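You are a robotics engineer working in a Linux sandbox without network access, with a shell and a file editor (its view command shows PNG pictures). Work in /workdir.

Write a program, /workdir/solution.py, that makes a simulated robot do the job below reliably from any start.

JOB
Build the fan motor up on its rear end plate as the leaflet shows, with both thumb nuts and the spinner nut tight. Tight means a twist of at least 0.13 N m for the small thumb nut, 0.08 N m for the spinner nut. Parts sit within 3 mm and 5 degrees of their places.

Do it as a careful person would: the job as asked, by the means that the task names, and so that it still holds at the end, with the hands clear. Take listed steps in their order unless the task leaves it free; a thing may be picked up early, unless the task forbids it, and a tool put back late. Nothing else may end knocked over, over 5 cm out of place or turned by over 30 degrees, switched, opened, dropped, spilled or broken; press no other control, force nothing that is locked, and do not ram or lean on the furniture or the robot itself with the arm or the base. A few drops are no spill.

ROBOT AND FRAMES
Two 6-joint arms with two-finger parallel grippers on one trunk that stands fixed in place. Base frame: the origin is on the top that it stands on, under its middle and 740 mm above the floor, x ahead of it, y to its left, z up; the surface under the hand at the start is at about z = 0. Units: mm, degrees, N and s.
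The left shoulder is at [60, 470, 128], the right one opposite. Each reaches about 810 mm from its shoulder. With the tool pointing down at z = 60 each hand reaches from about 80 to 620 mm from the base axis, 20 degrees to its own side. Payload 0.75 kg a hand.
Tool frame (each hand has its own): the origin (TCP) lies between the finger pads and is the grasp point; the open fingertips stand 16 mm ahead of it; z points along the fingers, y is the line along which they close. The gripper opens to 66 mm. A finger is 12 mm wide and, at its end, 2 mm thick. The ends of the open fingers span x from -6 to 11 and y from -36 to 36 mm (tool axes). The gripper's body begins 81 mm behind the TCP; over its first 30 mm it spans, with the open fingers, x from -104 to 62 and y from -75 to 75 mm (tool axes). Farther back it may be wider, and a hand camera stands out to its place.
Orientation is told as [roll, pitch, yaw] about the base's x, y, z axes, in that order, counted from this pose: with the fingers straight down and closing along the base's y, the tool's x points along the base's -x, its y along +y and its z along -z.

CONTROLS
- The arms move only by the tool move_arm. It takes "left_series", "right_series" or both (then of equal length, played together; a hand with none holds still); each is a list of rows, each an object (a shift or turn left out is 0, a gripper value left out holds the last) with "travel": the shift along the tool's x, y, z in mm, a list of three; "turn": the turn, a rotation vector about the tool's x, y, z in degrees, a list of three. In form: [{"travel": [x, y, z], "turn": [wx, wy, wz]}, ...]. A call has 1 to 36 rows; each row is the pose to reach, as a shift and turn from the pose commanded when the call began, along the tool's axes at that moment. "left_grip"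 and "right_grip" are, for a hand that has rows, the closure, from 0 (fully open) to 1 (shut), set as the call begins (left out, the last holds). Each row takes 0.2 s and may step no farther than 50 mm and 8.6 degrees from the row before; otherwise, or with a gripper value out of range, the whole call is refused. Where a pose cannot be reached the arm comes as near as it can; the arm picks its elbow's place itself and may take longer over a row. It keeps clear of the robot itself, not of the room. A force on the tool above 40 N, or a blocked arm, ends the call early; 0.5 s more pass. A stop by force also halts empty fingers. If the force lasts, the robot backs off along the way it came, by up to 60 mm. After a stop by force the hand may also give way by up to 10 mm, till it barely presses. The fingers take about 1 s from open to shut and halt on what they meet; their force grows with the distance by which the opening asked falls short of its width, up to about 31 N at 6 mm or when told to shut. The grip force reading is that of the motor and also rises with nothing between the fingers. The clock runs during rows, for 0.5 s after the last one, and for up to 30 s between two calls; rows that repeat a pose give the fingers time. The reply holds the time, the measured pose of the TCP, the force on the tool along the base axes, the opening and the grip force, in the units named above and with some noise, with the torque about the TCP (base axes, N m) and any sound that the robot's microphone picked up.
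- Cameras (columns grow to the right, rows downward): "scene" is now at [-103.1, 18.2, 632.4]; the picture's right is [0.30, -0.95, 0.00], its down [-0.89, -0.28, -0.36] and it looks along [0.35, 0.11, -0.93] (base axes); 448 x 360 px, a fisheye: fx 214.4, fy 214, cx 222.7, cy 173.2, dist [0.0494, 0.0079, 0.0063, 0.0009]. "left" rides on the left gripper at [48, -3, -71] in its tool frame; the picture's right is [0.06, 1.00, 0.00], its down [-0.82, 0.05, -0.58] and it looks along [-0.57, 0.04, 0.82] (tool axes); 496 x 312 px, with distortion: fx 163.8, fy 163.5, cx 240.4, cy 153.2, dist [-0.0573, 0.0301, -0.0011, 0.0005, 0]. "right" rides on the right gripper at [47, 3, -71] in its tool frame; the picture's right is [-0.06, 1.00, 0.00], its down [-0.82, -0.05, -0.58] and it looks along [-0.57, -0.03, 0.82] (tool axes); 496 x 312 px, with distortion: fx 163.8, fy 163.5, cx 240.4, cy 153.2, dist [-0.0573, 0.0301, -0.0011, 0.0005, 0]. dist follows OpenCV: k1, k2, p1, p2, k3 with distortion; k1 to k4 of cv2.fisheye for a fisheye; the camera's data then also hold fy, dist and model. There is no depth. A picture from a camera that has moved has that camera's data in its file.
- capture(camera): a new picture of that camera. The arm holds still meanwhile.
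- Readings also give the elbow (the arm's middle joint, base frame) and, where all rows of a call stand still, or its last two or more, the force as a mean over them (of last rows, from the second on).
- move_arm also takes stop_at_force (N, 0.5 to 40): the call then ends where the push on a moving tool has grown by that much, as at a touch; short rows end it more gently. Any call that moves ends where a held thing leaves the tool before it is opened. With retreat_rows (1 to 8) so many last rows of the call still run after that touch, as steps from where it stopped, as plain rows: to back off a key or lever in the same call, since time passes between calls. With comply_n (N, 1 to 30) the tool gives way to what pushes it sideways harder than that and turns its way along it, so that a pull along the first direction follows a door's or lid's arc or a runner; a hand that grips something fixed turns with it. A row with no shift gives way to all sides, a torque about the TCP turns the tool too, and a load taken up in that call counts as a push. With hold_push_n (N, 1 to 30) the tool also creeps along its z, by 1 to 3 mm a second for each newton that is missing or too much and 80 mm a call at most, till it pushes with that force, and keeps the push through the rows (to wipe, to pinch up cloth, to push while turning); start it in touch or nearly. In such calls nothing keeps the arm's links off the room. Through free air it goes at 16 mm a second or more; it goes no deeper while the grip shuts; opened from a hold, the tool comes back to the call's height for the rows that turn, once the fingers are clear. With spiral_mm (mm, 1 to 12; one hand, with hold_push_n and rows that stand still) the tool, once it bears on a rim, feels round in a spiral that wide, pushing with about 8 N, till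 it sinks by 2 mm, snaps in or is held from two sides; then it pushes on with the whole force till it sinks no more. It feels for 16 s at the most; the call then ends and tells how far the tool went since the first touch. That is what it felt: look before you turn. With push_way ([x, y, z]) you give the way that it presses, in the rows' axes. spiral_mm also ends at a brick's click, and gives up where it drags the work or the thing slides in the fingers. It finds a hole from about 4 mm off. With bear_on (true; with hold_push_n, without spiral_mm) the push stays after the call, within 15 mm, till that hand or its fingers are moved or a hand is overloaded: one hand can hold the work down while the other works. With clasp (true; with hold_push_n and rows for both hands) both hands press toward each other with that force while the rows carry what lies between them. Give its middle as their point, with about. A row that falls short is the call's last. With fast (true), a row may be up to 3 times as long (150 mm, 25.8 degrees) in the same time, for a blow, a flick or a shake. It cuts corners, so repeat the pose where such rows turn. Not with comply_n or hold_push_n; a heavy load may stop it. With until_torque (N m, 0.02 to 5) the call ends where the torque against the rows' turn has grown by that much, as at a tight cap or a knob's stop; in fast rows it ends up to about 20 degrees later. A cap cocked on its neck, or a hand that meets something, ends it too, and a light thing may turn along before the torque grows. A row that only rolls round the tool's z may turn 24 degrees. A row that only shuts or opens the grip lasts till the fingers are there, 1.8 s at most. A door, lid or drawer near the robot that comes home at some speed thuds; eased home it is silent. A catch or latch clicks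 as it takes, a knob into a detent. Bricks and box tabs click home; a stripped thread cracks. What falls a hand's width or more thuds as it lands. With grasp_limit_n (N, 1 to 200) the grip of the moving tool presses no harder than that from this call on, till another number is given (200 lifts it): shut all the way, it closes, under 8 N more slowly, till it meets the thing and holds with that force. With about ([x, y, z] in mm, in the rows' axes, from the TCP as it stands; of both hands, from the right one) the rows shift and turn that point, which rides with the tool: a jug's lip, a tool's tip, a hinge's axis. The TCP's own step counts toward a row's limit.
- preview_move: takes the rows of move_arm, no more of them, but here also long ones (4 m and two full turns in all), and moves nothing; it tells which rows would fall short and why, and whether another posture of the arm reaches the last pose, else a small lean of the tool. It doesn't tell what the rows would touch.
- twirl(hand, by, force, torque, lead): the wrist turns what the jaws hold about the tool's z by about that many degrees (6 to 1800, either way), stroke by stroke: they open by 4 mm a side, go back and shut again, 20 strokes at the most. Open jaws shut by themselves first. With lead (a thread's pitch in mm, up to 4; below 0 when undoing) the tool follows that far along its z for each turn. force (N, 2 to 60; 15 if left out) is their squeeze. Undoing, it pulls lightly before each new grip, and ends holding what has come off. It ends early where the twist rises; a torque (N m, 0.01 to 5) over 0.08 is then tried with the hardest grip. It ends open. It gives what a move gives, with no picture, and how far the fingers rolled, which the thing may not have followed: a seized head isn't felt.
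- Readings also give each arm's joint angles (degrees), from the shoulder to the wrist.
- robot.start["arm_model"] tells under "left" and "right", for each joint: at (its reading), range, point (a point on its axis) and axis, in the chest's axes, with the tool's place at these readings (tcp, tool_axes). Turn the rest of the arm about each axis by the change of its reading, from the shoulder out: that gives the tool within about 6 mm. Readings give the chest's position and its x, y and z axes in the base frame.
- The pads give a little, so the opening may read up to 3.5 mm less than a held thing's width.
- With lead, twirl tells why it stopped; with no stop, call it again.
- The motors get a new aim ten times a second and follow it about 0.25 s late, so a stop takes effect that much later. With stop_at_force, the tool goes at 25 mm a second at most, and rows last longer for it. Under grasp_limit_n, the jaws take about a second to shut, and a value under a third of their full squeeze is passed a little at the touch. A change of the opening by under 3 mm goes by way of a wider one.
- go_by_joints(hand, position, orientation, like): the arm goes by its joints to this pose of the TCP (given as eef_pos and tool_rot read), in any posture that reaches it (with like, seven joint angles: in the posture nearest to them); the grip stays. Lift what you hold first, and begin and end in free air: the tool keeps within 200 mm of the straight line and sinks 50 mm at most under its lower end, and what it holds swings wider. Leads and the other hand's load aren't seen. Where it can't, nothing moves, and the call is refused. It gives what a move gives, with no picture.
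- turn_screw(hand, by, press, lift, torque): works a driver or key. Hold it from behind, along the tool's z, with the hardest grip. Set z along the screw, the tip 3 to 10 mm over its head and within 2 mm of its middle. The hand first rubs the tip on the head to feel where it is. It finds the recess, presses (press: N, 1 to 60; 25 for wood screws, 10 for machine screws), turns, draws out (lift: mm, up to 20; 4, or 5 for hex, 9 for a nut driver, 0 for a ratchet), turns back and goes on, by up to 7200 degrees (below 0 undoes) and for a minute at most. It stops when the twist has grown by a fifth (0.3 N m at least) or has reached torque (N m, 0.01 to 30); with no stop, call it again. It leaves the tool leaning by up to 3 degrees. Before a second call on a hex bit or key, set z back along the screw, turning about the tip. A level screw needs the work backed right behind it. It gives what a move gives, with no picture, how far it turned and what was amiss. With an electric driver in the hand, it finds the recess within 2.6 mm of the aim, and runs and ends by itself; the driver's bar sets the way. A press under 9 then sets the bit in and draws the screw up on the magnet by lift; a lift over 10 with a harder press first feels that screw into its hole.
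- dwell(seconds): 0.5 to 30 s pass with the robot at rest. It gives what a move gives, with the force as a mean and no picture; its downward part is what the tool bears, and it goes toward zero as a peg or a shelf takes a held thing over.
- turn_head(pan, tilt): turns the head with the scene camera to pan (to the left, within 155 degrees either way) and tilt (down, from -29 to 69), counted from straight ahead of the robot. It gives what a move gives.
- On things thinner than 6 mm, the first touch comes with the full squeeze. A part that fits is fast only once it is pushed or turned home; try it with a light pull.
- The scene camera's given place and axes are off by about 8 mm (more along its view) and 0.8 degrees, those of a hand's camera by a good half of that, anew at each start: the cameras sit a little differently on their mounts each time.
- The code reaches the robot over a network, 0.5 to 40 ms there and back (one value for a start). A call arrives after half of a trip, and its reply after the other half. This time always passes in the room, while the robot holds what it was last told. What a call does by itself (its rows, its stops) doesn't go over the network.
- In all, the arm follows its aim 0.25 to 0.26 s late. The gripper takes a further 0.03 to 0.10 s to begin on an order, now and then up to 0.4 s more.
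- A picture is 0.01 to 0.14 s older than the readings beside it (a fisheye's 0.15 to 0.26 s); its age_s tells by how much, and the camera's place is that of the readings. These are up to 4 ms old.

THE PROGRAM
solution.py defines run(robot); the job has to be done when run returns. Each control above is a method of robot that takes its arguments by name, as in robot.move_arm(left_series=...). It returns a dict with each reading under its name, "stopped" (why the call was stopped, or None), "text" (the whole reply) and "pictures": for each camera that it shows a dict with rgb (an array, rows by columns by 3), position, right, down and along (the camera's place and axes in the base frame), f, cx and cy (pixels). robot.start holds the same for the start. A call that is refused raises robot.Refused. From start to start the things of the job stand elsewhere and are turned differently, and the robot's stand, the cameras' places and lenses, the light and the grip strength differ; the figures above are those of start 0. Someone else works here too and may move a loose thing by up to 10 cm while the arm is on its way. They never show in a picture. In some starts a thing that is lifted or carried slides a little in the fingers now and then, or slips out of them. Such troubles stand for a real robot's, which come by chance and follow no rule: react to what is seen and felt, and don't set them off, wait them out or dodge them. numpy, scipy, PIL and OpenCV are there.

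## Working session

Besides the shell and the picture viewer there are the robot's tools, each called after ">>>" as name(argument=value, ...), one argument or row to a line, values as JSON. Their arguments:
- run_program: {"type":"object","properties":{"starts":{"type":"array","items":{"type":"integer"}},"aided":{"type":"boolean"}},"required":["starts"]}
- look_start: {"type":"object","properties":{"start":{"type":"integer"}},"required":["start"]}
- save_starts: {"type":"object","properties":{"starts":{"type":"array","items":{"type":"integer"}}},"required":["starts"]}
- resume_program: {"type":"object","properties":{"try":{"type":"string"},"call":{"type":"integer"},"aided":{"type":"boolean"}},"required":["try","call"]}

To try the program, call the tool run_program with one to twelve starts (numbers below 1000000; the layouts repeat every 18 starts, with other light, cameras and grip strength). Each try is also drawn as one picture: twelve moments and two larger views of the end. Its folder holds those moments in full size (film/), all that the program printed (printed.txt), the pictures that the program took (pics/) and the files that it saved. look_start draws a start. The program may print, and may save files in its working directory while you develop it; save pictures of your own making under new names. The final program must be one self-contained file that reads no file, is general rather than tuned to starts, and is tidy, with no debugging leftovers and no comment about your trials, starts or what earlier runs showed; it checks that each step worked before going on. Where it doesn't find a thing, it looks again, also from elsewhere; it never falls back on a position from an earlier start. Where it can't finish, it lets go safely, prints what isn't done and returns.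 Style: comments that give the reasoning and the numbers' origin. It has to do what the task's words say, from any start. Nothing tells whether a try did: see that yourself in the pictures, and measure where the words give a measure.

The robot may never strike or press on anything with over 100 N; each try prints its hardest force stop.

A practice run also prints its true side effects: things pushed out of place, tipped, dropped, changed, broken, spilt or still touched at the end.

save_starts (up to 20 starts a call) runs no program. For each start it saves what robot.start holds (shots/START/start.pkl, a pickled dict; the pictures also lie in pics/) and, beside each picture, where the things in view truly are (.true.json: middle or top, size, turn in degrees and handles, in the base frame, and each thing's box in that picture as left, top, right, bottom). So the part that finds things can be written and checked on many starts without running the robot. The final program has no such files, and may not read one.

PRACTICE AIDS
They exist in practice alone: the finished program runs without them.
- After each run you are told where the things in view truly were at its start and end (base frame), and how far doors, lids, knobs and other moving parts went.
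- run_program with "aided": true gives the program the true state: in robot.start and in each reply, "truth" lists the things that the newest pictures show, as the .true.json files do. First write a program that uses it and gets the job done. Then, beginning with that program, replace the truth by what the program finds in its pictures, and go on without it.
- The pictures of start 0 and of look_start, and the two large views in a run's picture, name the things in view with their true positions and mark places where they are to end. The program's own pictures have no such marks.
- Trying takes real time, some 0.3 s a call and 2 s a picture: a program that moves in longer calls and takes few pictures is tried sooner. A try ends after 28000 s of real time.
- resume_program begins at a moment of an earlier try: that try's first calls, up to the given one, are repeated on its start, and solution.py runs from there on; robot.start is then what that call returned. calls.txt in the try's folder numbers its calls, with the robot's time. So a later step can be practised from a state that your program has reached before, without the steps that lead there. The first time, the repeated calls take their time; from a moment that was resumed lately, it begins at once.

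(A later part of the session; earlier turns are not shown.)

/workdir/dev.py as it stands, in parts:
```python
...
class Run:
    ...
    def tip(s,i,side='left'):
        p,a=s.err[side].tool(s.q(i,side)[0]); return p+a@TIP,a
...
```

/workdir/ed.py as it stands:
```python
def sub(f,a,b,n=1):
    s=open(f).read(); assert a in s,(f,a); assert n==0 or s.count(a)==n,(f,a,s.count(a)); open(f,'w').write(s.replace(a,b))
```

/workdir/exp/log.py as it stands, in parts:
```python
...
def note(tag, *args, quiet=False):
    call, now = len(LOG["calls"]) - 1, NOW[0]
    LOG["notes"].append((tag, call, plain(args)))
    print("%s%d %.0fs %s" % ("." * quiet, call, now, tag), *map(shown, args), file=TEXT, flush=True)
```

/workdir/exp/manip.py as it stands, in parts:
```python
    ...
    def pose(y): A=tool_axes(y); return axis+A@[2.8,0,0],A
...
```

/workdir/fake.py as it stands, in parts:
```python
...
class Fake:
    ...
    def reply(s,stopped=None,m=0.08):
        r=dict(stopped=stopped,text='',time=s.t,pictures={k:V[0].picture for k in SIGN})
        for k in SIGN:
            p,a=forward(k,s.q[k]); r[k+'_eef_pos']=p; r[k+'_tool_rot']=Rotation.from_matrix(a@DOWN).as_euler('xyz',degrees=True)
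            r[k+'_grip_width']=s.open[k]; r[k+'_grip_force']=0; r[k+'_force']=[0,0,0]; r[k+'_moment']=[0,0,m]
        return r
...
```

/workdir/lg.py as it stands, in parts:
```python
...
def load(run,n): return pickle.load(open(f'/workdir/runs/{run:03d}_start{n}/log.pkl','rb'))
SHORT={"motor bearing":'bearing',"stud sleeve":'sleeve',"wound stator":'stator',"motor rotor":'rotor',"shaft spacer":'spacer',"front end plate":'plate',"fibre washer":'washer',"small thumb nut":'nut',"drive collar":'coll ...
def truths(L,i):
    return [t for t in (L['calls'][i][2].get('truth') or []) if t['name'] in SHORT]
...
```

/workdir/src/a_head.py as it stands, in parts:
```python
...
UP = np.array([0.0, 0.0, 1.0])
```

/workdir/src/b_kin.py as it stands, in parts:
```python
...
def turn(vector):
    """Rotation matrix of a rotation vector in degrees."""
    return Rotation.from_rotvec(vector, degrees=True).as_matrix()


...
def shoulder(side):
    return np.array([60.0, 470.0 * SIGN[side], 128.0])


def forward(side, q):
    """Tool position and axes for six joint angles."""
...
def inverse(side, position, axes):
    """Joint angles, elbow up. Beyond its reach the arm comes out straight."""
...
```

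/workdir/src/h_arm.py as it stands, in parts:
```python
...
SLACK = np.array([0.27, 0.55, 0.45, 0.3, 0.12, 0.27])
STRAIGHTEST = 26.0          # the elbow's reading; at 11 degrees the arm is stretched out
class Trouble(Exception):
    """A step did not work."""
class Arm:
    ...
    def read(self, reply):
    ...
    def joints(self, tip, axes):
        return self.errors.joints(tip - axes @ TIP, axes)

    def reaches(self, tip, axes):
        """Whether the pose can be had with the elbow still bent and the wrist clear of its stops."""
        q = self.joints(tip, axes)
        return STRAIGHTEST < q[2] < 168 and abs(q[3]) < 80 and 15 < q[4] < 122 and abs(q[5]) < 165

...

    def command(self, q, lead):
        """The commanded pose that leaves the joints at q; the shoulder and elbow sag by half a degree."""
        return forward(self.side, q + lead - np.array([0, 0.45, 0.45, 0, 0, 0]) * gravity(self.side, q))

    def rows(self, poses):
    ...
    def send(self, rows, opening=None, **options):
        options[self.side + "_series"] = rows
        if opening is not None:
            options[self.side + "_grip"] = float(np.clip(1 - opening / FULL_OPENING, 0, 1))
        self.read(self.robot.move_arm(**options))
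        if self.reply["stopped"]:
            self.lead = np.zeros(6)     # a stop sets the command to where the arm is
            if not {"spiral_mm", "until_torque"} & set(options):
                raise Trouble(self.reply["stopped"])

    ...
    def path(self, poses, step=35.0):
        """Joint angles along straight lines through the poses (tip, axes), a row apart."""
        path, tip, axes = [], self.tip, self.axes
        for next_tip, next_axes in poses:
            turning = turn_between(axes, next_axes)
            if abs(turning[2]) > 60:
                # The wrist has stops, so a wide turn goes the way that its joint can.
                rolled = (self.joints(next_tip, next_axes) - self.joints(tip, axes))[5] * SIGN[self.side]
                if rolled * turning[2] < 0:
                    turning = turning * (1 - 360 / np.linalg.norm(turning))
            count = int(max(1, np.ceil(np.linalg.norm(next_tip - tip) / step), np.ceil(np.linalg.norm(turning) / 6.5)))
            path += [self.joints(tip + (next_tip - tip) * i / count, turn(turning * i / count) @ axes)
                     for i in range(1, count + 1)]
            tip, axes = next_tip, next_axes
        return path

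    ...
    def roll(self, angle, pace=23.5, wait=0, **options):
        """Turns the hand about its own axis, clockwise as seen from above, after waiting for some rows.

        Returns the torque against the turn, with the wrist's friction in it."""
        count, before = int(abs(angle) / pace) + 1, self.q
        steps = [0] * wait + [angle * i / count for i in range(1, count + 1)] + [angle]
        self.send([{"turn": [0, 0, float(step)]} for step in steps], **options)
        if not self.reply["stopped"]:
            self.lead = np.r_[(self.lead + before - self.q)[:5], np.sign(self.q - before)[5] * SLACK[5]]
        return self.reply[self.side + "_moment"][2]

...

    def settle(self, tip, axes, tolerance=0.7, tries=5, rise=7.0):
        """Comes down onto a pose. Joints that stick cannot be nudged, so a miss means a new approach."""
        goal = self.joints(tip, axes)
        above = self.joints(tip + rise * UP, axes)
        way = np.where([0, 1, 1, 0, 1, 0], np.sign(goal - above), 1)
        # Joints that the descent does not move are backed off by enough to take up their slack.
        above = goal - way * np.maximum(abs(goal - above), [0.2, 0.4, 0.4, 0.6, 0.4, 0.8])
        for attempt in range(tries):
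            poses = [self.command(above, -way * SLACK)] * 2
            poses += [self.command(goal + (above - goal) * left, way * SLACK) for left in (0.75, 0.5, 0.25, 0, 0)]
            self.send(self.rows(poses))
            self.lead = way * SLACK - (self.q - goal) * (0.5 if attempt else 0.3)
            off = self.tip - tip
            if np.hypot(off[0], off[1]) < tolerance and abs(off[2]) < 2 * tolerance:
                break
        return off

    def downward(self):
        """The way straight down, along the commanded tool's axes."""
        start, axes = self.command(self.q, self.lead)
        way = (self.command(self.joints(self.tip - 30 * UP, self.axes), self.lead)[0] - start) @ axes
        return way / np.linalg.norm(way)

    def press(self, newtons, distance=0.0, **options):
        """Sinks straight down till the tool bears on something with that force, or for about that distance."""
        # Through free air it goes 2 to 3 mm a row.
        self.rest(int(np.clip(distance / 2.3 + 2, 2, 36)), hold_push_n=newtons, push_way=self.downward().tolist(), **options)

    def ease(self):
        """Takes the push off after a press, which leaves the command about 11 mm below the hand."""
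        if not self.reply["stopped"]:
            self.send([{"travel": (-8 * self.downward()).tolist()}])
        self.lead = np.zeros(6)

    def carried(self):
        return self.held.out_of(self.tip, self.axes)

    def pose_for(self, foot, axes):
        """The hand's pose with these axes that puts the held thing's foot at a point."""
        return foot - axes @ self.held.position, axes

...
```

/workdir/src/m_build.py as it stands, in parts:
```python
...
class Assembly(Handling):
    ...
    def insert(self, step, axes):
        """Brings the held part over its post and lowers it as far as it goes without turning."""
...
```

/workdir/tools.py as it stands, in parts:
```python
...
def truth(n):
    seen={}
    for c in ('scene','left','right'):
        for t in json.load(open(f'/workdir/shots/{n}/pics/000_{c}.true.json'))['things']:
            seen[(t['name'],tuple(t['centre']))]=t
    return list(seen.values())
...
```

```bash
cd /workdir && cat dev.py t9.py lg.py
```

```text
import glob,pickle,json,sys,time
for _f in sorted(glob.glob('/workdir/src/*.py')): exec(compile(open(_f).read(),_f,'exec'))
from tools import truth,start,plot,sheet
np.set_printoptions(precision=2,suppress=True,linewidth=200)
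def oldviews(files,errors):
    V=[]
    for f in files:
        for l in pickle.load(open(f,'rb')):
            s=l.get('side','left')
            if l['pic'] and s!='scene':
                r=l['r']; o=r[s+'_tool_rot']; v=View(l['pic'],errors[s],inverse(s,np.array(r[s+'_eef_pos']),tool_axes(o[2],o[1],o[0])),r[s+'_grip_width']); v.tag=l['tag']; V.append(v)
    return V
def level(v,centre,z,half,res=0.25):
    g=np.arange(-half,half,res); P=np.stack(np.broadcast_arrays(centre[0]-g[:,None],centre[1]-g[None,:],z),-1)
    return sample(v.rgb,v.project(P),cv2.INTER_CUBIC)
def draw(v,pts,k=5,box=None,gamma=.75):
    uv=v.project(pts) if pts.shape[-1]==3 else pts
    if box is None:
        c=(uv.min(0)+uv.max(0))/2; h=max((uv.max(0)-uv.min(0)).max()/2+8,15); box=(c[0]-h,c[1]-h,2*h,2*h); k=k/(2*h) if k>20 else k
    M=np.array([[k,0,-box[0]*k],[0,k,-box[1]*k]],float)
    im=cv2.warpAffine((255*(v.rgb/255.)**gamma).astype(np.uint8),M,(int(round(box[2]*k)),int(round(box[3]*k))),flags=cv2.INTER_CUBIC)
    for p in (uv-box[:2])*k: cv2.circle(im,tuple(int(x) for x in np.round(p*8)),7,(0,255,0),-1,cv2.LINE_AA,3)
    return im
def newlog(path,errors=None):
    if errors is None:
        E=pickle.load(open('/workdir/exp/err1.pkl','rb')); errors={s:Errors(s,E[s]) for s in E}
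    out=[]
    for e in pickle.load(open(path,'rb')):
        if len(e)==5: v=View(e[1],errors[e[2]],e[3],e[4]); v.tag=e[0]; v.fit=None; out.append(v)
        elif e[0]=='fit': out[-1].fit=e[1]
    return out
def crop(v,p,h,size=400,pts=None):
    c=v.project(np.array([p],float))[0]; d=np.linalg.norm(v.position-p); r=h*164/d*1.15
    return cv2.resize(draw(v,np.zeros((0,2)) if pts is None else pts,size/(2*r),(c[0]-r,c[1]-r,2*r,2*r)),(size,size))
STARTS=[0,1,2,4,6,9,10,12,13,14,16,17]
COUNT={k:{BEARING:2,SLEEVE:4,WASHER:2,NUT:2}.get(k,1) for k in KINDS}
def survey(n):
    E,pts=pickle.load(open(f'/workdir/exp/cal{n}.pkl','rb')); err={s:Errors(s,E[s]) for s in E}
    return newlog(f'/workdir/runs/017_start{n}/log.pkl',err),err,pts
KIND={"motor bearing":BEARING,"stud sleeve":SLEEVE,"wound stator":STATOR,"motor rotor":ROTOR,"shaft spacer":SPACER,"front end plate":PLATE,"fibre washer":WASHER,"small thumb nut":NUT,"drive collar":COLLAR,"fan impeller":IMPELLER,"spinner nut":SPINNER}
EXTRA={0:[('spinner',197,-98)],4:[('sleeve',341,278)],6:[('nut',159,-141)],9:[('washer',458,283),('washer',421,282)],10:[('sleeve',288,350),('washer',381,343),('washer',347,333)],12:[('bearing',96,210),('bearing',74,162),('sleeve',512,305),('spacer',169,288)],13:[('sleeve',168,-87),('spacer',89,233),('nut',137,34)],17:[('washer',371,300),('nut',109,41)],1:[('spinner',113,-5)]}
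def parts(n): return [(KIND[t['name']],*t['centre'][:2]) for t in truth(n) if t['name'] in KIND]+[(globals()[k.upper()],x,y) for k,x,y in EXTRA.get(n,[])]
from lg import load,truths,near,SHORT
from PIL import Image
BY={k.name:k for k in KINDS}
def th(p): return Thing(BY[p[1]],p[2],p[3])
class Run:
    def __init__(s,run,n):
        s.L=load(run,n); s.dir=f'/workdir/runs/{run:03d}_start{n}'; s.notes=s.L['notes']; s.calls=s.L['calls']; s.n=n
        s.pics=dict(zip([i for i,c in enumerate(s.calls) if c[0]=='capture'],sorted([f for f in glob.glob(s.dir+'/pics/*.png') if '/000_' not in f],key=lambda f:int(f.split('/')[-1].split('_')[0]))))
        s.err={k:Errors(k,v) for k,v in [a for t,c,a in s.notes if t=='errors'][0][0]}
        s.fix=th([a for t,c,a in s.notes if t=='fixture'][-1][0]); s.true=np.array([min((260,310),key=lambda x:abs(x-s.fix.position[0])),round((s.fix.position[1]-30)/50)*50+30,30.])
    def q(s,i,side='left'):
        r=s.calls[i][2]
        while side+'_eef_pos' not in r: i-=1; r=s.calls[i][2]
        o=r[side+'_tool_rot']; return inverse(side,np.array(r[side+'_eef_pos']),tool_axes(o[2],o[1],o[0])),r[side+'_grip_width']
    def tip(s,i,side='left'):
        p,a=s.err[side].tool(s.q(i,side)[0]); return p+a@TIP,a
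    def view(s,i):
        side=s.calls[i][1]['camera']; f=s.pics[i][:-4]; p=json.load(open(f+'.json')); p['rgb']=np.array(Image.open(f+'.png').convert('RGB'))
        return View(p,s.err[side],*s.q(i,side))
    def steps(s):
        out=[]
        for t,c,a in s.notes:
            if t=='STEP': out.append([])
            if out: out[-1].append((t,c,a))
        return out
def label(im,text): cv2.putText(im,text,(4,16),0,.5,(255,255,0),1,cv2.LINE_AA); return im
from lg import *
import sys
run=int(sys.argv[1])
# per insertion: true offset of the part at the moment "held" before "over", vs. outcome
for n in map(int,sys.argv[2:]):
    L=load(run,n); step=None; out=[]
    for tag,call,a in L['notes']:
        if tag=='STEP':
            if out: print(n,' '.join(out))
            step=a[0]; out=['%d %-8s'%(call,step.split()[-1] if 'spinner' not in step else 'spinner')]
        elif tag=='over': out.append('o%.1f'%np.hypot(*a[0][:2]))
        elif tag=='stuck': out.append('STUCK%.0f'%a[0])
        elif tag=='spiral': out.append('sp%.0f'%a[0])
        elif tag=='at seat': out.append('seat(%.1f,%.1f,%.1f)'%tuple(a[0]))
        elif tag=='inspect': out.append('[%.2f %.2f c%.1f]'%tuple(a[3:6]))
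        elif tag=='TROUBLE': out.append('!'+a[0][:28].replace(' ','_'))
    print(n,' '.join(out))
import pickle, numpy as np
np.set_printoptions(precision=2,suppress=True,linewidth=220)
def load(run,n): return pickle.load(open(f'/workdir/runs/{run:03d}_start{n}/log.pkl','rb'))
SHORT={"motor bearing":'bearing',"stud sleeve":'sleeve',"wound stator":'stator',"motor rotor":'rotor',"shaft spacer":'spacer',"front end plate":'plate',"fibre washer":'washer',"small thumb nut":'nut',"drive collar":'collar',"fan impeller":'impeller',"spinner nut":'spinner'}
def truths(L,i):
    return [t for t in (L['calls'][i][2].get('truth') or []) if t['name'] in SHORT]
def fixture(L):
    f=[a for t,c,a in L['notes'] if t=='fixture'][-1][0][2]; return np.round(f/10)*10
def near(L,i,r=45):
    f=fixture(L)
    return ' '.join('%s(%.0f,%.0f,%.0f%s)'%(SHORT[t['name']],*(np.array(t['centre'])-f),' t%.0f'%t['tilt'] if t.get('tilt',0)>1.5 else '') for t in sorted(truths(L,i),key=lambda t:t['centre'][2]) if np.linalg.norm((np.array(t['centre'])-f)[:2])<r and t['centre'][2]>15)
```

```bash
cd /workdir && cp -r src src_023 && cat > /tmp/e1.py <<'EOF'
from ed import sub
f='/workdir/src/h_arm.py'
s=open(f).read()
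a=s.index('    def reaches(self'); b=s.index('    def command(self')
s=s[:a]+'''    def at_ease(self, q):
        """Whether the elbow is neither stretched out nor folded onto the arm's foot, and stays over the table.

        A wall may stand beside its left edge, so the left upper arm (300 mm) may lean 60 mm that way."""
        return STRAIGHTEST < q[2] < 146 and (self.side == "right" or np.prod(np.sin(np.radians(q[:2]))) > -0.2)

    def reaches(self, tip, axes):
        """Whether the pose can be had at ease, with the wrist clear of its stops."""
        q = self.joints(tip, axes)
        return self.at_ease(q) and abs(q[3]) < 80 and 15 < q[4] < 122 and abs(q[5]) < 165

    def leaned(self, tip, axes):
        """These axes, leaning to or from the shoulder as far as it takes to be at ease at the point."""
        outward = (tip - shoulder(self.side)) * [1, 1, 0]
        hinge = np.cross(outward, UP) / np.linalg.norm(outward)
        choices = (turn(angle * hinge) @ axes for angle in sorted(range(-42, 43, 2), key=abs))
        return next((choice for choice in choices if self.at_ease(self.joints(tip, choice))), axes)

    def draw_in(self):
        """An arm that is stretched out cannot be steered along lines, so it is bent by its joints."""
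        if self.q[2] < STRAIGHTEST:
            position, axes = forward(self.side, self.q)
            inward = (shoulder(self.side) - position) * [1, 1, 0]
            position = position + 80 * inward / np.linalg.norm(inward)
            like = np.insert(inverse(self.side, position, axes), 2, 0)
            self.read(self.robot.go_by_joints(hand=self.side, position=position.tolist(), like=like.tolist(),
                                              orientation=list(self.reply[self.side + "_tool_rot"])))
            self.lead = np.zeros(6)

'''+s[b:]
a=s.index('    def settle(self'); b=s.index('    def carried(self')
s=s[:a]+'''    def settle(self, tip, axes, tolerance=0.7, tries=5, rise=7.0):
        """Comes down onto a pose. Joints that stick cannot be nudged, so a miss means a new approach."""
        goal = self.joints(tip, axes)
        above = self.joints(tip + rise * UP, axes)
        way = np.r_[1, 1, 1, 1, np.sign(goal - above)[4], 1]
        # Joints that the descent does not move are backed off by enough to take up their slack.
        above = goal - way * np.maximum(way * (goal - above), [0.2, 0.4, 0.4, 0.6, 0.4, 0.8])
        for attempt in range(tries):
            poses = [self.command(above, -way * SLACK)] * 2
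            poses += [self.command(goal + (above - goal) * left, way * SLACK) for left in (0.75, 0.5, 0.25, 0, 0)]
            self.send(self.rows(poses))
            off = self.tip - tip
            touches = off[2] > 3.5
            self.lead = way * SLACK - (self.q - goal) * (1 if touches else 0.5 if attempt else 0.3)
            if touches or (np.hypot(off[0], off[1]) < tolerance and abs(off[2]) < 2 * tolerance):
                break
        return off

    def strain(self, path, lead, **options):
        """Commands joint angles that the arm may be kept from. What it falls short by stays in the lead."""
        self.send(self.rows([self.command(q, lead) for q in path]), **options)
        self.lead = path[-1] + lead - self.q

    def relax(self, **options):
        """Takes the strain off: the command goes to where the arm is, and friction keeps the arm there."""
        self.strain([self.q], np.zeros(6), **options)

    def sink(self, height, step):
        """Lowers the fingertips to a height, step by step. Tells whether they got there.

        The joints give by 1.2 mm for each newton, so what stops the hand is pressed with a few newtons only."""
        aim, axes, lead = self.tip, self.axes, np.clip(self.lead, -SLACK, SLACK)
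        while self.tip[2] > height + 1.5:
            before = self.tip[2]
            # Sideways the aim gives way to what guides the hand.
            aim = np.r_[(aim + self.tip)[:2] / 2, max(before - step, height - 1)]
            goal = self.joints(aim, axes)
            change = goal - self.joints(aim + UP, axes)
            lead = np.where(abs(change) > 0.02, np.sign(change) * SLACK, lead)
            self.strain([goal], lead)
            note("sink", self.tip - aim, self.tip[2], self.reply[self.side + "_force"], quiet=True)  #dev
            if before - self.tip[2] < 1.0:
                return False
        return True

'''+s[b:]
open(f,'w').write(s)
sub(f,'''            if not {"spiral_mm", "until_torque"} & set(options):
                raise Trouble(self.reply["stopped"])''','''            raise Trouble(self.reply["stopped"])''')
sub(f,'''            path += [self.joints(tip + (next_tip - tip) * i / count, turn(turning * i / count) @ axes)
                     for i in range(1, count + 1)]
''','''            for part in np.arange(1, count + 1) / count:
                point = tip + (next_tip - tip) * part
                path.append(self.joints(point, self.leaned(point, turn(turning * part) @ axes)))
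''')
sub(f,'''        if not self.reply["stopped"]:
            self.lead = np.r_[(self.lead + before - self.q)[:5], np.sign(self.q - before)[5] * SLACK[5]]
''','''        self.lead = np.r_[(self.lead + before - self.q)[:5], np.sign(self.q - before)[5] * SLACK[5]]
''')
EOF
cd /workdir && python /tmp/e1.py 2>&1 || PYTHONPATH=/workdir python /tmp/e1.py; cat t20.py; grep -n "def " src/j_find.py src/c_view.py src/d_calib.py
```

```text
exec(open('/workdir/dev.py').read())
import copy
NAME={v:k for k,v in KIND.items()}
def postkind(w,lo,hi):
    k=copy.copy(SLEEVE); k.shape=[Prism(w,lo,hi)]; return k
run=int(sys.argv[1]); out=[]
for n in map(int,sys.argv[2:]):
    R=Run(run,n)
    for k,S in enumerate(R.steps()):
        st=STEPS[k]; i=[j for j,(t,c,a) in enumerate(S) if t=='over']
        if not i or k in (0,3,4): continue
        t,c,a=[x for x in S[:i[0]] if x[0]=='held'][-1]
        held=th(a[0]); held.position=held.position+a[1]; tip,ax=R.tip(c); part=held.out_of(tip,ax)
        tr=[x for x in truths(R.L,c) if x['name']==NAME[st.kind] and np.linalg.norm(np.array(x['centre'][:2])-part.position[:2])<12 and x['centre'][2]>part.position[2]-5]
        if not tr: continue
        x=tr[0]; v=R.view(c); built=[Thing(s.kind,R.fix.at(*s.at,s.seat),R.fix.axes) for s in STEPS[:k] if s.kind is not ROTOR]
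        row=[n,k]
        for var in (None,(5,.01,25),(5.5,.01,25),(5.5,.01,14)):
            f=R.fix.position.copy(); share=0
            if var:
                top=SHAFT_TOP if st.at==CENTRE else STUD_TOP
                p=Thing(postkind(var[0],-var[2],0),R.fix.at(*st.at,top),R.fix.axes)
                p.position+=ax@[0,.6,0]
                g,share=fit(p,[v],[var[1],1.0,0,0,0,0],built+[part],frame=ax,reaches=(2.5,2,1.5,1,1))
                f+=g.position-R.fix.at(*st.at,top)
            e=(part.at(z=x['size'][2]/2)-f)-(np.array(x['centre'])-R.true)
            row+=[(e@about_z(-45))[1],share]
        out.append(row)
out=np.array(out); np.save('/tmp/t20.npy',out)
for j in range(4):
    m=out[:,3+2*j]>(.5 if j else -1); E=out[m,2+2*j]; print('variant',j,m.sum(),'mean %.2f sd %.2f'%(E.mean(),E.std()),'max',np.sort(abs(E-E.mean()))[-4:])
for k in range(17):
    m=out[:,1]==k
    if m.any(): print(k,STEPS[k].kind.name[-7:],out[m,2].round(1),out[m,6].round(1),out[m,7].round(1))
src/j_find.py:11:    def __init__(self, views, low, high):
src/j_find.py:16:    def place(self, cells):
src/j_find.py:19:    def flattened(self, view, height):
src/j_find.py:36:    def edges(self, height):
src/j_find.py:51:    def rings(self, height, diameters, count):
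src/j_find.py:64:def nearest_views(views, thing, count):
src/j_find.py:71:def colour_misfit(thing, views):
src/j_find.py:82:def covers(thing, points, margin=0.0):
src/j_find.py:89:def settle_on_edges(thing, views, others):
src/j_find.py:105:def levelled(thing):
src/j_find.py:113:def sightings(patch, kind, others):
src/j_find.py:129:def alike(thing, other):
src/j_find.py:133:def find(patch, wanted, known, fixed, doubted):
src/j_find.py:152:def across_rail(views, thing):
src/j_find.py:159:def blade_gap(view, impeller):
src/c_view.py:11:def finger_outline(side, opening):
src/c_view.py:22:    def __init__(self, picture, errors, q, opening):
src/c_view.py:30:    def place(self, errors):
src/c_view.py:35:    def pixels(self, local):
src/c_view.py:46:    def project(self, points):
src/c_view.py:49:    def local_rays(self, pixels):
src/c_view.py:54:    def on_level(self, pixels, height):
src/c_view.py:58:    def free(self):
src/c_view.py:69:    def shows(self, points):
src/c_view.py:73:    def table_colour(self):
src/c_view.py:81:    def tensor(self):
src/c_view.py:91:def sample(image, pixels, how=cv2.INTER_LINEAR):
src/d_calib.py:5:def feature_tracks(views):
src/d_calib.py:16:    def root(node):
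src/d_calib.py:45:def triangulate(origins, rays, spots, weights):
src/d_calib.py:53:def finger_shift(views, errors):
src/d_calib.py:80:    def __init__(self, views, errors):
src/d_calib.py:92:    def add_landmarks(self, things):
src/d_calib.py:106:    def adjust(self, *tolerances):
src/d_calib.py:113:        def misfit(values):
src/d_calib.py:123:        def residuals(values):
```

```bash
cd /workdir && cat src/j_find.py; grep -h "drift" runs/024_start25/log.txt | cut -c1-150 | head -24
```

```text
# ------------------------------------------------------------ finding things

CELL = 1.25         # mm for each cell of a map of the table


class Patch:
    """A rectangle of the table, as a grid of cells, and what a set of views shows of it."""

    def __init__(self, views, low, high):
        self.views, self.low = views, np.array(low, float)
        self.size = np.int32(np.ceil((np.array(high) - low) / CELL / 8)) * 8
        self._edges = {}

    def place(self, cells):
        return self.low + np.array(cells) * CELL

    def flattened(self, view, height):
        """The view's picture laid on a level: its cells, their colours, and how finely the view shows each."""
        reach = 1.3 * (view.position[2] - height)
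        first, last = (np.int32(np.clip((view.position[:2] + way * reach - self.low) / CELL / 8, 0, self.size // 8)) * 8
                       for way in (-1, 1))
        if (last - first).min() < 16:
            return None
        xs, ys = (self.low[i] + (np.arange(first[i], last[i], 4) + 1.5) * CELL for i in (0, 1))
        points = np.stack(np.broadcast_arrays(xs[:, None], ys, height), axis=-1)
        pixels = cv2.resize(np.float32(view.project(points)), None, fx=4, fy=4)
        ranges = np.linalg.norm(points - view.position, axis=-1)
        fineness = (view.position[2] - height) * view.matrix[0, 0] / ranges**2 * (ranges < 1.6 * reach / 1.3)
        free = cv2.erode(cv2.remap(view.free(), pixels, None, cv2.INTER_NEAREST), np.ones((5, 5), np.uint8))
        return ((slice(first[0], last[0]), slice(first[1], last[1])),
                cv2.remap(np.float32(view.rgb), pixels, None, cv2.INTER_CUBIC),
                cv2.resize(np.float32(fineness), None, fx=4, fy=4) * (free > 0))

    def edges(self, height):
        """Edges that the views agree on at a level, as complex numbers: their size tells how clear an
        edge is (up to 1), their angle is twice that of its normal."""
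        if height not in self._edges:
            total, weights = np.zeros(self.size, np.complex64), np.full(self.size, 0.02, np.float32)
            for cells, rgb, fineness in filter(None, (self.flattened(view, height) for view in self.views)):
                gx, gy = (cv2.Scharr(rgb, -1, *order, scale=1 / 32) for order in ((0, 1), (1, 0)))
                mean = np.full((1, 3), 1 / 3, np.float32)
                edge = cv2.transform(gx * gx - gy * gy, mean) + 2j * cv2.transform(gx * gy, mean)
                contrast = np.sqrt(abs(edge)) + 1e-3
                total[cells] += edge / (contrast * (contrast + 6 * CELL * fineness)) * fineness**3
                weights[cells] += fineness**3
            self._edges[height] = total / weights
        return self._edges[height]

    def rings(self, height, diameters, count):
        """The places where these concentric circles fit best at a level, with their scores."""
        half = int(max(diameters) / 2 / CELL) + 3
        offsets = (np.arange(-half, half + 1)[:, None] + 1j * np.arange(-half, half + 1)) * CELL
        band = sum(np.exp(-((abs(offsets) - diameter / 2) / 0.8)**2) / diameter**0.5 for diameter in diameters)
        kernel, edges = band / band.sum() * np.exp(2j * np.angle(offsets)), self.edges(height)
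        score = sum(cv2.filter2D(np.ascontiguousarray(part(edges)), -1, np.float32(part(kernel)))
                    for part in (np.real, np.imag))
        peaks = np.argwhere((score == cv2.dilate(score, np.ones((9, 9), np.uint8))) & (score > 0.05))
        peaks = peaks[np.argsort(-score[tuple(peaks.T)])[:count]]
        return [(self.place(peak), score[tuple(peak)]) for peak in peaks]


def nearest_views(views, thing, count):
    """The views that show the thing's top from nearest."""
    rim = circle(CENTRE, 12, thing.kind.rings[0], 10.0)[:, :3] @ thing.axes.T + thing.position
    showing = [view for view in views if view.shows(rim).all()]
    return sorted(showing, key=lambda view: np.linalg.norm(view.position - rim[0]))[:count]


def colour_misfit(thing, views):
    """How many of its kind's spreads the thing's colour is off."""
    diameter, height = thing.kind.paint
    points = circle(CENTRE, diameter / 2, height, 2.0)[:, :3] @ thing.axes.T + thing.position
    # 8 grey levels are added, so that the grain in dark things does not make a colour.
    red, green, blue = np.median([np.log((sample(view.rgb, view.project(points)).mean(0) + 8) / (view.table_colour() + 8))
                                  for view in views], axis=0)
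    colour = np.array([red - green, blue - green, (red + green + blue) / 3])
    return np.linalg.norm((colour - thing.kind.colour) / thing.kind.colour_spread)


def covers(thing, points, margin=0.0):
    """Whether points lie over or under the thing."""
    local = (np.asarray(points)[..., :2] - thing.position[:2]) @ thing.axes[:2, :2]
    return np.any([(local @ solid.normals[:-2, :2].T < solid.offsets[:-2] + margin).all(-1)
                   for solid in thing.shape if isinstance(solid, Prism)], axis=0)


def settle_on_edges(thing, views, others):
    """Fits a thing that is known to within a few millimetres. Returns it with the share of edges found."""
    kind, lean = thing.kind, 0
    if kind.square:
        thing = search(thing, views[:3], 2, [(0, 0, yaw) for yaw in range(0, 90, 6)], others)[0]
    if kind is PLATE:
        # It is wide and flat, and may lie aslant on other things.
        leans = [(x, y, 0) for x in range(-21, 22, 7) for y in range(-21, 22, 7) if np.hypot(x, y) < 23]
        thing, lean = search(thing, views[:4], 3, leans, others, range(-6, 7, 2))[0], 4
    if kind.square or kind is FIXTURE:
        yaws = (0, 90) if kind.square else range(-6, 7, 2)
        thing = fit(thing, views, [2, 2, 1.5, lean, lean, 4], others, reaches=(2, 1.5))[0]
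        thing = search(thing, views, 1, [(0, 0, yaw) for yaw in yaws], others)[0]
    return fit(thing, views, [2, 2, 1.5, lean, lean, 3], others, reaches=(1.5, 1, 1))


def levelled(thing):
    """A part put exactly level at the height of what it lies on, unless it lies aslant or on other parts."""
    foot = min(thing.kind.feet, key=lambda foot: abs(foot - thing.position[2]))
    if thing.kind is PLATE and (thing.tilt() > 2.5 or foot > min(PLATE.feet)):
        return thing
    return Thing(thing.kind, (*thing.position[:2], foot), about_z(thing.yaw()))


def sightings(patch, kind, others):
    """Things of a kind that a patch may show, clear of the others, each with its merit."""
    level, diameters = kind.rings
    for foot in kind.feet:
        for place, _ in patch.rings(foot + level, diameters, 6 if kind.large else 30):
            thing = Thing(kind, (*place, foot))
            if any(covers(other, place) for other in others):
                continue
            views = nearest_views(patch.views, thing, 6)
            if len(views) >= 2 and colour_misfit(thing, views) < 3.6:
                near = [other for other in others if np.linalg.norm(other.position[:2] - place) < 110]
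                thing, share = settle_on_edges(thing, views, near)
                # Real parts show half their edges or more; a colour one spread off weighs like 3 % of them.
                yield thing, share - 0.03 * colour_misfit(thing, views)**2


def alike(thing, other):
    return thing.kind is other.kind and np.linalg.norm(thing.position - other.position) < 4


def find(patch, wanted, known, fixed, doubted):
    """The best matches for a list of kinds, from the patch or among the known things, with their merits.

    Doubted things are earlier matches that did not hold from near."""
    found = {}
    # Large things go first, since their holes and rims look like small rings.
    for group in [[kind] for kind in KINDS if kind.large] + [[kind for kind in KINDS if not kind.large]]:
        candidates = {thing: merit for thing, merit in known.items() if thing.kind in group}
        for kind in group:
            if sum(thing.kind is kind and merit > 0.5 for thing, merit in known.items()) < wanted.count(kind):
                for thing, merit in sightings(patch, kind, fixed + list(found)):
                    candidates[thing] = merit - 0.12 * sum(alike(thing, other) for other in doubted)
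        for thing in sorted(candidates, key=candidates.get, reverse=True):
            if (candidates[thing] > 0.28 and not any(covers(other, thing.position, 2) for other in found)
                    and sum(other.kind is thing.kind for other in found) < wanted.count(thing.kind)):
                found[thing] = candidates[thing]
    return found


def across_rail(views, thing):
    """The direction (degrees) across the rail that a thing lies on, from the edges next to it."""
    patch = Patch(views, thing.position[:2] - 20, thing.position[:2] + 20)
    distance = np.linalg.norm(patch.place(np.moveaxis(np.indices(patch.size), 0, -1)) - thing.position[:2], axis=-1)
    return np.angle(patch.edges(RAIL)[(distance > 9) & (distance < 17)].mean(), deg=True) / 2


def blade_gap(view, impeller):
    """The direction (degrees) of a gap between the impeller's five blades."""
    points = circle(CENTRE, 52, 6, 2.0)[:, :3] + impeller.position
    points = points[view.shows(points)]
    red, green, _ = np.log(sample(view.rgb, view.project(points)) + 8.0).T
    angles = np.arctan2(*(points - impeller.position).T[1::-1])
    # The blades are blue-green, and nothing under them is.
    return np.angle((np.exp(5j * angles) * (red - green - np.mean(red - green))).sum(), deg=True) / 5
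93 160s drift 128 0 0 1 [ 0.38 -0.45  1.3 ] [-0.22  0.13 -5.08] [0.50 -0.60 2.20] [1.40 -0.30 1.70] [ 0.    0.07  0.86  0.02 -0.83  0.03]
100 171s drift 84 0 0 5 [0.5 0.5 0.4] [-0.17  0.29 -3.02] [1.90 -1.00 2.50] [0.70 -0.60 1.70] [ 0.01 -0.03  0.64 -0.03 -0.7   0.04]
106 181s drift 128 1 0 4 [-0.63  0.08  0.82] [-0.42  0.04 -4.98] [1.20 -1.30 2.10] [0.90 -1.10 2.00] [ 0.03  0.07  0.84  0.02 -0.81  0.06]
112 191s drift 84 1 0 4 [-0.14 -0.42 -0.12] [-0.21  0.18 -3.39] [0.80 -1.60 2.00] [0.10 -0.60 2.80] [-0.03  0.05  0.58  0.1  -0.65 -0.03]
117 199s drift 128 0 1 3 [ 0.32 -0.34  0.93] [-0.64 -0.34 -6.66] [0.70 -0.80 2.60] [0.50 -1.30 3.40] [ 0.07  0.21  0.95  0.04 -0.96  0.1 ]
124 211s drift 84 0 1 5 [ 0.17  0.06 -0.15] [-0.   -0.6  -5.49] [0.30 -1.60 1.30] [0.70 -0.10 2.10] [-0.    0.29  0.61  0.09 -0.92  0.01]
128 218s drift 128 1 1 2 [ 0.29  0.12 -0.05] [-0.42 -0.55 -6.9 ] [-1.00 0.50 1.00] [0.60 -0.80 1.60] [ 0.    0.    1.31  0.17 -1.46  0.03]
134 228s drift 84 1 1 4 [ 0.55 -0.33  0.96] [ 0.05 -0.53 -6.62] [0.30 1.20 2.20] [0.90 -0.90 2.60] [ 0.01  0.17  1.01  0.04 -1.4   0.04]
141 241s drift 128 0 2 5 [ 0.1  -0.71  0.64] [-0.72 -0.35 -7.68] [-0.10 -0.30 2.10] [0.80 -1.10 2.40] [ 0.09  0.14  1.25  0.02 -1.29  0.13]
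146 250s drift 84 0 2 3 [ 0.33  0.08 -0.48] [-0.28 -0.57 -6.6 ] [0.60 -0.30 1.90] [1.60 -0.50 1.20] [ 0.07  0.32  0.78 -0.01 -1.09  0.21]
153 263s drift 128 1 2 5 [ 0.06 -0.08  0.31] [-0.02 -0.26 -6.08] [-1.00 0.60 0.70] [1.10 -0.20 3.10] [ 0.01  0.18  0.88  0.02 -0.97 -0.06]
159 274s drift 84 1 2 4 [ 0.22  0.48 -0.55] [ 0.92 -1.48 -6.28] [-1.00 0.90 0.90] [0.40 -0.50 1.90] [ 0.01  0.2   0.9  -0.02 -1.61  0.06]
162 278s drift 128 0 0 1 [-0.01 -0.08 -0.43] [ 0.1 -0.1 -1.9] [-0.50 1.30 -0.20] [0.50 -0.60 2.40] [-0.    0.04  0.29 -0.   -0.34  0.01]
167 285s drift 84 0 0 3 [ 0.06  0.1  -0.74] [-0.41 -0.66 -2.98] [0.20 -1.20 2.40] [0.30 0.70 1.30] [ 0.08  0.25  0.18  0.02 -0.33  0.09]
172 293s drift 128 1 0 3 [ 0.55 -0.16  0.63] [-1.58 -0.32 -3.96] [-0.10 -0.20 3.00] [0.90 -1.40 2.30] [ 0.09 -0.03  0.81  0.2  -0.71  0.5 ]
176 299s drift 84 1 0 2 [-0.41 -0.21  0.61] [-0.07  0.   -4.22] [0.70 -1.00 1.90] [1.10 -0.40 2.00] [ 0.02  0.07  0.7  -0.03 -0.87  0.05]
181 308s drift 128 0 1 3 [ 0.04 -0.55  0.38] [-0.2  -0.08 -8.  ] [-0.10 -1.00 2.00] [0.70 -0.80 3.00] [ 0.03  0.07  1.41 -0.01 -1.48  0.17]
186 316s drift 84 0 1 3 [0.61 0.32 1.21] [-0.12 -0.88 -6.87] [0.80 -1.00 2.30] [0.40 -0.50 1.50] [ 0.02  0.45  0.63  0.11 -1.    0.03]
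193 328s drift 128 1 1 5 [ 0.1  -0.22  2.58] [-2.2  -0.75 -8.73] [1.30 -0.60 2.80] [-0.20 1.70 -0.30] [ 0.16  0.17  1.4   0.26 -1.32  0.19]
199 338s drift 84 1 1 4 [-0.03  0.21 -0.34] [-0.16 -0.28 -6.81] [0.70 -0.60 1.50] [1.00 -0.30 2.40] [ 0.05  0.21  0.98 -0.03 -1.29  0.1 ]
205 349s drift 128 0 2 4 [ 0.17  0.   -0.34] [-0.4   0.57 -8.59] [2.00 -0.40 1.70] [0.20 0.00 1.50] [ 0.04  0.04  1.58 -0.08 -1.5   0.1 ]
210 358s drift 84 0 2 3 [-0.37 -0.25  0.57] [-0.39  0.72 -7.3 ] [0.20 -1.30 2.10] [0.20 1.20 1.40] [-0.    0.11  1.25 -0.01 -1.35  0.14]
213 364s drift 128 1 2 1 [-0.12 -0.49 -0.24] [-0.24 -0.14 -8.16] [-0.20 0.60 1.30] [-0.80 0.80 0.60] [ 0.01  0.24  1.19  0.04 -1.23  0.05]
217 371s drift 84 1 2 2 [-0.11  0.14 -0.8 ] [ 0.44 -0.79 -5.82] [-0.90 3.20 0.90] [1.00 -0.20 1.80] [ 0.02  0.33  0.61 -0.03 -1.04  0.06]
```

```bash
cd /workdir && grep -v "^\." runs/023_start9/log.txt | awk '/STEP washer/{f=1} f' | cut -c1-230 | head -50; grep -v "^\." runs/023_start9/log.txt | grep -m1 found | cut -c1-900
```

```text
480 870s STEP washer
480 870s pick washer(458.9 285.1 17.0) left yaw 3 lean 0 room 9.5 merit -3.7 open 30
484 877s seen washer(459.6 285.7 17.2) [0.67 0.64 0.16] 0.63 0.70 8.27
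490 886s shut [ 0.01 -0.63 -0.59] 13.80 33.00
492 888s held washer(-0.0 0.0 -2.1) [-0.41 -0.32 -0.02] 0.75 13.80
494 893s held washer(-0.4 -0.3 -2.1 t0.6) [ 0.04  0.   -0.01] 0.73 13.80
495 896s over [0.48 0.26 0.18]
498 899s at seat [ 0.5  -0.76  3.06] 
503 904s inspect washer [-0.35 -0.15  0.22] 0.56 0.70 0.81 1.18
503 904s shaft [ -1.04   0.06 118.3 ]
503 904s STEP washer
503 904s pick washer(215.3 -423.8 0.0) right yaw 45 lean 0 room 22.7 merit 2.2 open 30
506 915s watch [washer(215.3 -423.8 0.0)]
528 960s found [ 215.34 -423.75    0.  ] impeller(393.8 -43.2 0.0):0.93 collar(135.3 36.7 0.0):0.88 spinner(152.8 -191.2 0.0):0.85 nut(249.6 158.6 0.0):0.78 nut(463.4 92.6 0.0):0.58 washer(275.0 -408.7 17.0):0.41
529 960s TROUBLE a washer was not where it had been 
529 960s pick washer(275.0 -408.7 17.0) right yaw 63 lean 0 room 40.0 merit -1.2 open 30
534 972s seen washer(275.6 -405.8 17.0) [ 0.6   2.86 -0.02] 0.52 0.26 1.82
541 987s shut [0.32 1.27 1.13] 9.60 32.90
542 987s TROUBLE the washer is not held right 
563 1024s found [ 275.31 -405.69   16.98] impeller(393.8 -43.2 0.0):0.93 collar(135.3 36.7 0.0):0.88 spinner(152.8 -191.2 0.0):0.85 nut(249.6 158.6 0.0):0.78 nut(463.4 92.6 0.0):0.58 washer(275.3 -408.1 17.0):0.40
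563 1024s pick washer(275.3 -408.1 17.0) right yaw 55 lean 0 room 40.0 merit -6.9 open 30
568 1036s seen washer(275.7 -405.8 17.0) [0.31 2.27 0.  ] 0.54 0.27 2.35
576 1054s shut [-0.44  1.57  1.12] 11.90 33.10
578 1055s TROUBLE stopped in row 4 (right hand): the force on the tool passed its limit at 65 N (the readings are from after the stop); the commanded pose is now the measured one 
599 1091s found [ 275.38 -405.97   17.37] impeller(393.8 -43.2 0.0):0.93 collar(135.3 36.7 0.0):0.88 spinner(152.8 -191.2 0.0):0.85 nut(249.6 158.6 0.0):0.78 nut(463.4 92.6 0.0):0.58 washer(275.6 -408.2 17.0):0.45
599 1091s pick washer(275.6 -408.2 17.0) right yaw 54 lean 0 room 40.0 merit -9.6 open 30
604 1104s seen washer(275.5 -406.0 17.0) [-0.07  2.24  0.  ] 0.53 0.31 2.58
612 1121s shut [0.66 0.77 1.11] 9.90 33.00
613 1121s TROUBLE the washer is not held right 
634 1158s found [ 275.57 -406.01   17.  ] impeller(393.8 -43.2 0.0):0.93 collar(135.3 36.7 0.0):0.88 spinner(152.8 -191.2 0.0):0.85 nut(249.6 158.6 0.0):0.78 nut(463.4 92.6 0.0):0.58 washer(275.2 -408.5 17.0):0.40
634 1158s pick washer(275.2 -408.5 17.0) right yaw 57 lean 0 room 40.0 merit -12.9 open 30
639 1170s seen washer(275.6 -405.9 17.0) [0.41 2.57 0.01] 0.54 0.33 2.27
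647 1183s shut [0.79 1.19 0.98] 9.70 32.90
648 1183s TROUBLE the washer is not held right 
669 1219s found [ 275.61 -405.95   17.01] impeller(393.8 -43.2 0.0):0.93 collar(135.3 36.7 0.0):0.88 spinner(152.8 -191.2 0.0):0.85 nut(249.6 158.6 0.0):0.78 nut(463.4 92.6 0.0):0.58 washer(275.7 -408.2 17.0):0.41
669 1219s pick washer(275.7 -408.2 17.0) right yaw 53 lean 0 room 40.0 merit -15.9 open 30
674 1231s seen washer(275.3 -406.0 17.0) [-0.34  2.19  0.01] 0.54 0.33 2.54
684 1249s shut [0.91 0.92 1.  ] 9.70 32.60
685 1249s TROUBLE the washer is not held right 
685 1249s GAVE UP the washer could not be fitted
685 1249s set down washer(160.0 -70.0 0.0) 11.94
687 1252s END 11
82 107s found stator(142.8 130.5 0.0 y79):0.55 impeller(393.8 -43.2 0.0):0.93 rotor(249.7 89.1 0.0):0.52 plate(444.4 266.3 21.0 y23 t3.2):0.74 collar(135.4 36.9 0.0):0.86 spinner(152.8 -191.2 0.0):0.85 sleeve(241.7 247.1 0.0):0.81 nut(249.6 158.6 0.0):0.78 sleeve(198.0 53.8 0.0):0.73 sleeve(280.9 264.9 0.0):0.71 bearing(339.8 161.0 17.0):0.64 bearing(341.8 214.8 17.0):0.64 sleeve(58.6 62.3 0.0):0.63 nut(463.4 92.6 0.0):0.58 spacer(367.3 62.5 0.0):0.52 washer(215.3 -423.8 0.0):0.42 washer(390.2 -408.1 17.0):0.38
```

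```bash
cd /workdir && grep -v "^\." runs/023_start9/log.txt | sed -n 2,16p | cut -c1-420; python - <<'EOF'
from lg import *
L=load(23,9); last=None
for i,c in enumerate(L['calls'][:700]):
    s=' '.join('%s(%.0f,%.0f,%.0f t%.0f)'%(SHORT[t['name']],*t['centre'],t.get('tilt',0)) for t in truths(L,i) if SHORT[t['name']] in('washer',) and t['centre'][2]<40)
    if s and s!=last: print(i,s); last=s
EOF
python - <<'EOF'
import sys; sys.path.insert(0,'/workdir')
from tools import truth
import numpy as np
P=[]
for n in range(18):
    try: T=truth(n)
    except Exception as e: print(n,e); continue
    P+=[(t['name'],*t['centre'][:2]) for t in T]
for nm in sorted(set(p[0] for p in P)):
    a=np.array([p[1:] for p in P if p[0]==nm]); print(nm,len(a),a.min(0),a.max(0))
EOF
```

```text
90 155s fixture plate(313.7 81.8 30.5 y0)
90 155s fixture plate(313.9 81.9 30.0 y0) 0.78
90 155s STEP bearing
90 155s pick plate(444.4 266.3 21.0 y23 t3.2) left yaw -67 lean 3 room 35.3 merit 7.3 open 66
94 162s seen plate(444.4 266.2 20.4 y23 t3.3) [-0.04 -0.1  -0.56] 0.80 0.77 0.62
100 172s shut [-0.53 -0.19 -0.09] 57.10 32.50
102 174s held plate(-0.0 0.0 -0.4 y90) [-0.65 -0.37 -0.1 ] 0.65 57.10
102 174s set down plate(340.0 360.0 1.7 y60) 11.96
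104 179s held plate(-0.7 -0.4 -0.5 y90) [ 0.11 -0.03 -0.17] 0.65 57.10
108 184s down plate(334.6 360.4 6.0 y60 t1.2)
130 221s found [444.41 266.32  20.96] stator(142.8 130.5 0.0 y79):0.55 impeller(393.8 -43.2 0.0):0.93 rotor(249.7 89.1 0.0):0.52 plate(334.6 360.4 1.7 y60):1.00 collar(135.4 36.9 0.0):0.86 spinner(152.8 -191.2 0.0):0.85 sleeve(241.7 247.1 0.0):0.81 nut(249.6 158.6 0.0):0.78 sleeve(198.0 53.8 0.0):0.73 sleeve(280.9 264.9 0.0):0.71 bearing(339.8 161.0 17.0):0.64 bearing(341.8 214.8 17.0):0.64 sleeve(58.6 62.3 0.0):0.63
130 221s pick bearing(339.8 161.0 17.0) left yaw -90 lean 0 room 14.8 merit 5.1 open 38
135 235s seen bearing(339.7 160.5 16.9) [-0.09 -0.5  -0.09] 0.78 0.82 3.95
141 245s shut [ 0.67 -0.32 -0.57] 20.60 32.90
143 246s held bearing(0.3 0.0 3.2) [-0.54 -0.28 -0.04] 0.79 20.60
44 washer(458,283,18 t3) washer(421,282,18 t3)
100 washer(457,282,18 t3) washer(421,282,18 t3)
101 washer(456,283,18 t0) washer(420,281,39 t3)
103 washer(456,283,18 t0) washer(312,362,14 t0)
105 washer(456,283,18 t0) washer(310,360,2 t0)
106 washer(456,283,18 t0) washer(310,360,1 t0)
108 washer(456,283,18 t0) washer(305,362,3 t1)
109 washer(456,283,18 t0) washer(305,362,1 t1)
112 washer(456,283,18 t0)
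220 washer(456,283,18 t0) washer(305,362,1 t1)
241 washer(305,362,1 t1)
243 washer(456,283,18 t0)
304 washer(456,283,18 t0) washer(305,362,1 t1)
315 washer(456,283,18 t0)
378 washer(456,283,18 t0) washer(305,362,1 t1)
380 washer(456,283,18 t0)
454 washer(456,283,18 t0) washer(305,362,1 t1)
462 washer(456,283,18 t0) washer(306,363,1 t0)
482 washer(456,283,18 t0)
490 washer(456,282,18 t0)
491 washer(456,281,38 t0)
512 washer(306,363,1 t0)
bearing rest 6 [ 85. 186.] [338. 321.]
drive collar 15 [ 142. -250.] [449. 139.]
fan impeller 18 [ 250. -165.] [415.   9.]
fibre washer 24 [315.  89.] [449. 292.]
front end plate 18 [153. -77.] [442. 481.]
motor bearing 34 [121.  39.] [339. 347.]
motor rotor 18 [  40. -335.] [365. 238.]
narrow wedge 1 [ 297. -646.] [ 297. -646.]
parts rest 7 [360. 170.] [441. 302.]
rotor block 4 [225. -95.] [275. -45.]
shaft spacer 14 [176. -35.] [460. 363.]
small thumb nut 29 [  29. -281.] [460. 223.]
spinner nut 16 [ 122. -277.] [525. 171.]
stator leaflet 3 [ 509. -490.] [ 559. -390.]
stud sleeve 55 [  90. -113.] [440. 443.]
wide wedge 7 [ 211. -384.] [ 333. -296.]
wide wedge block 1 [ 265. -315.] [ 265. -315.]
wound stator 18 [62.  3.] [425. 408.]
```

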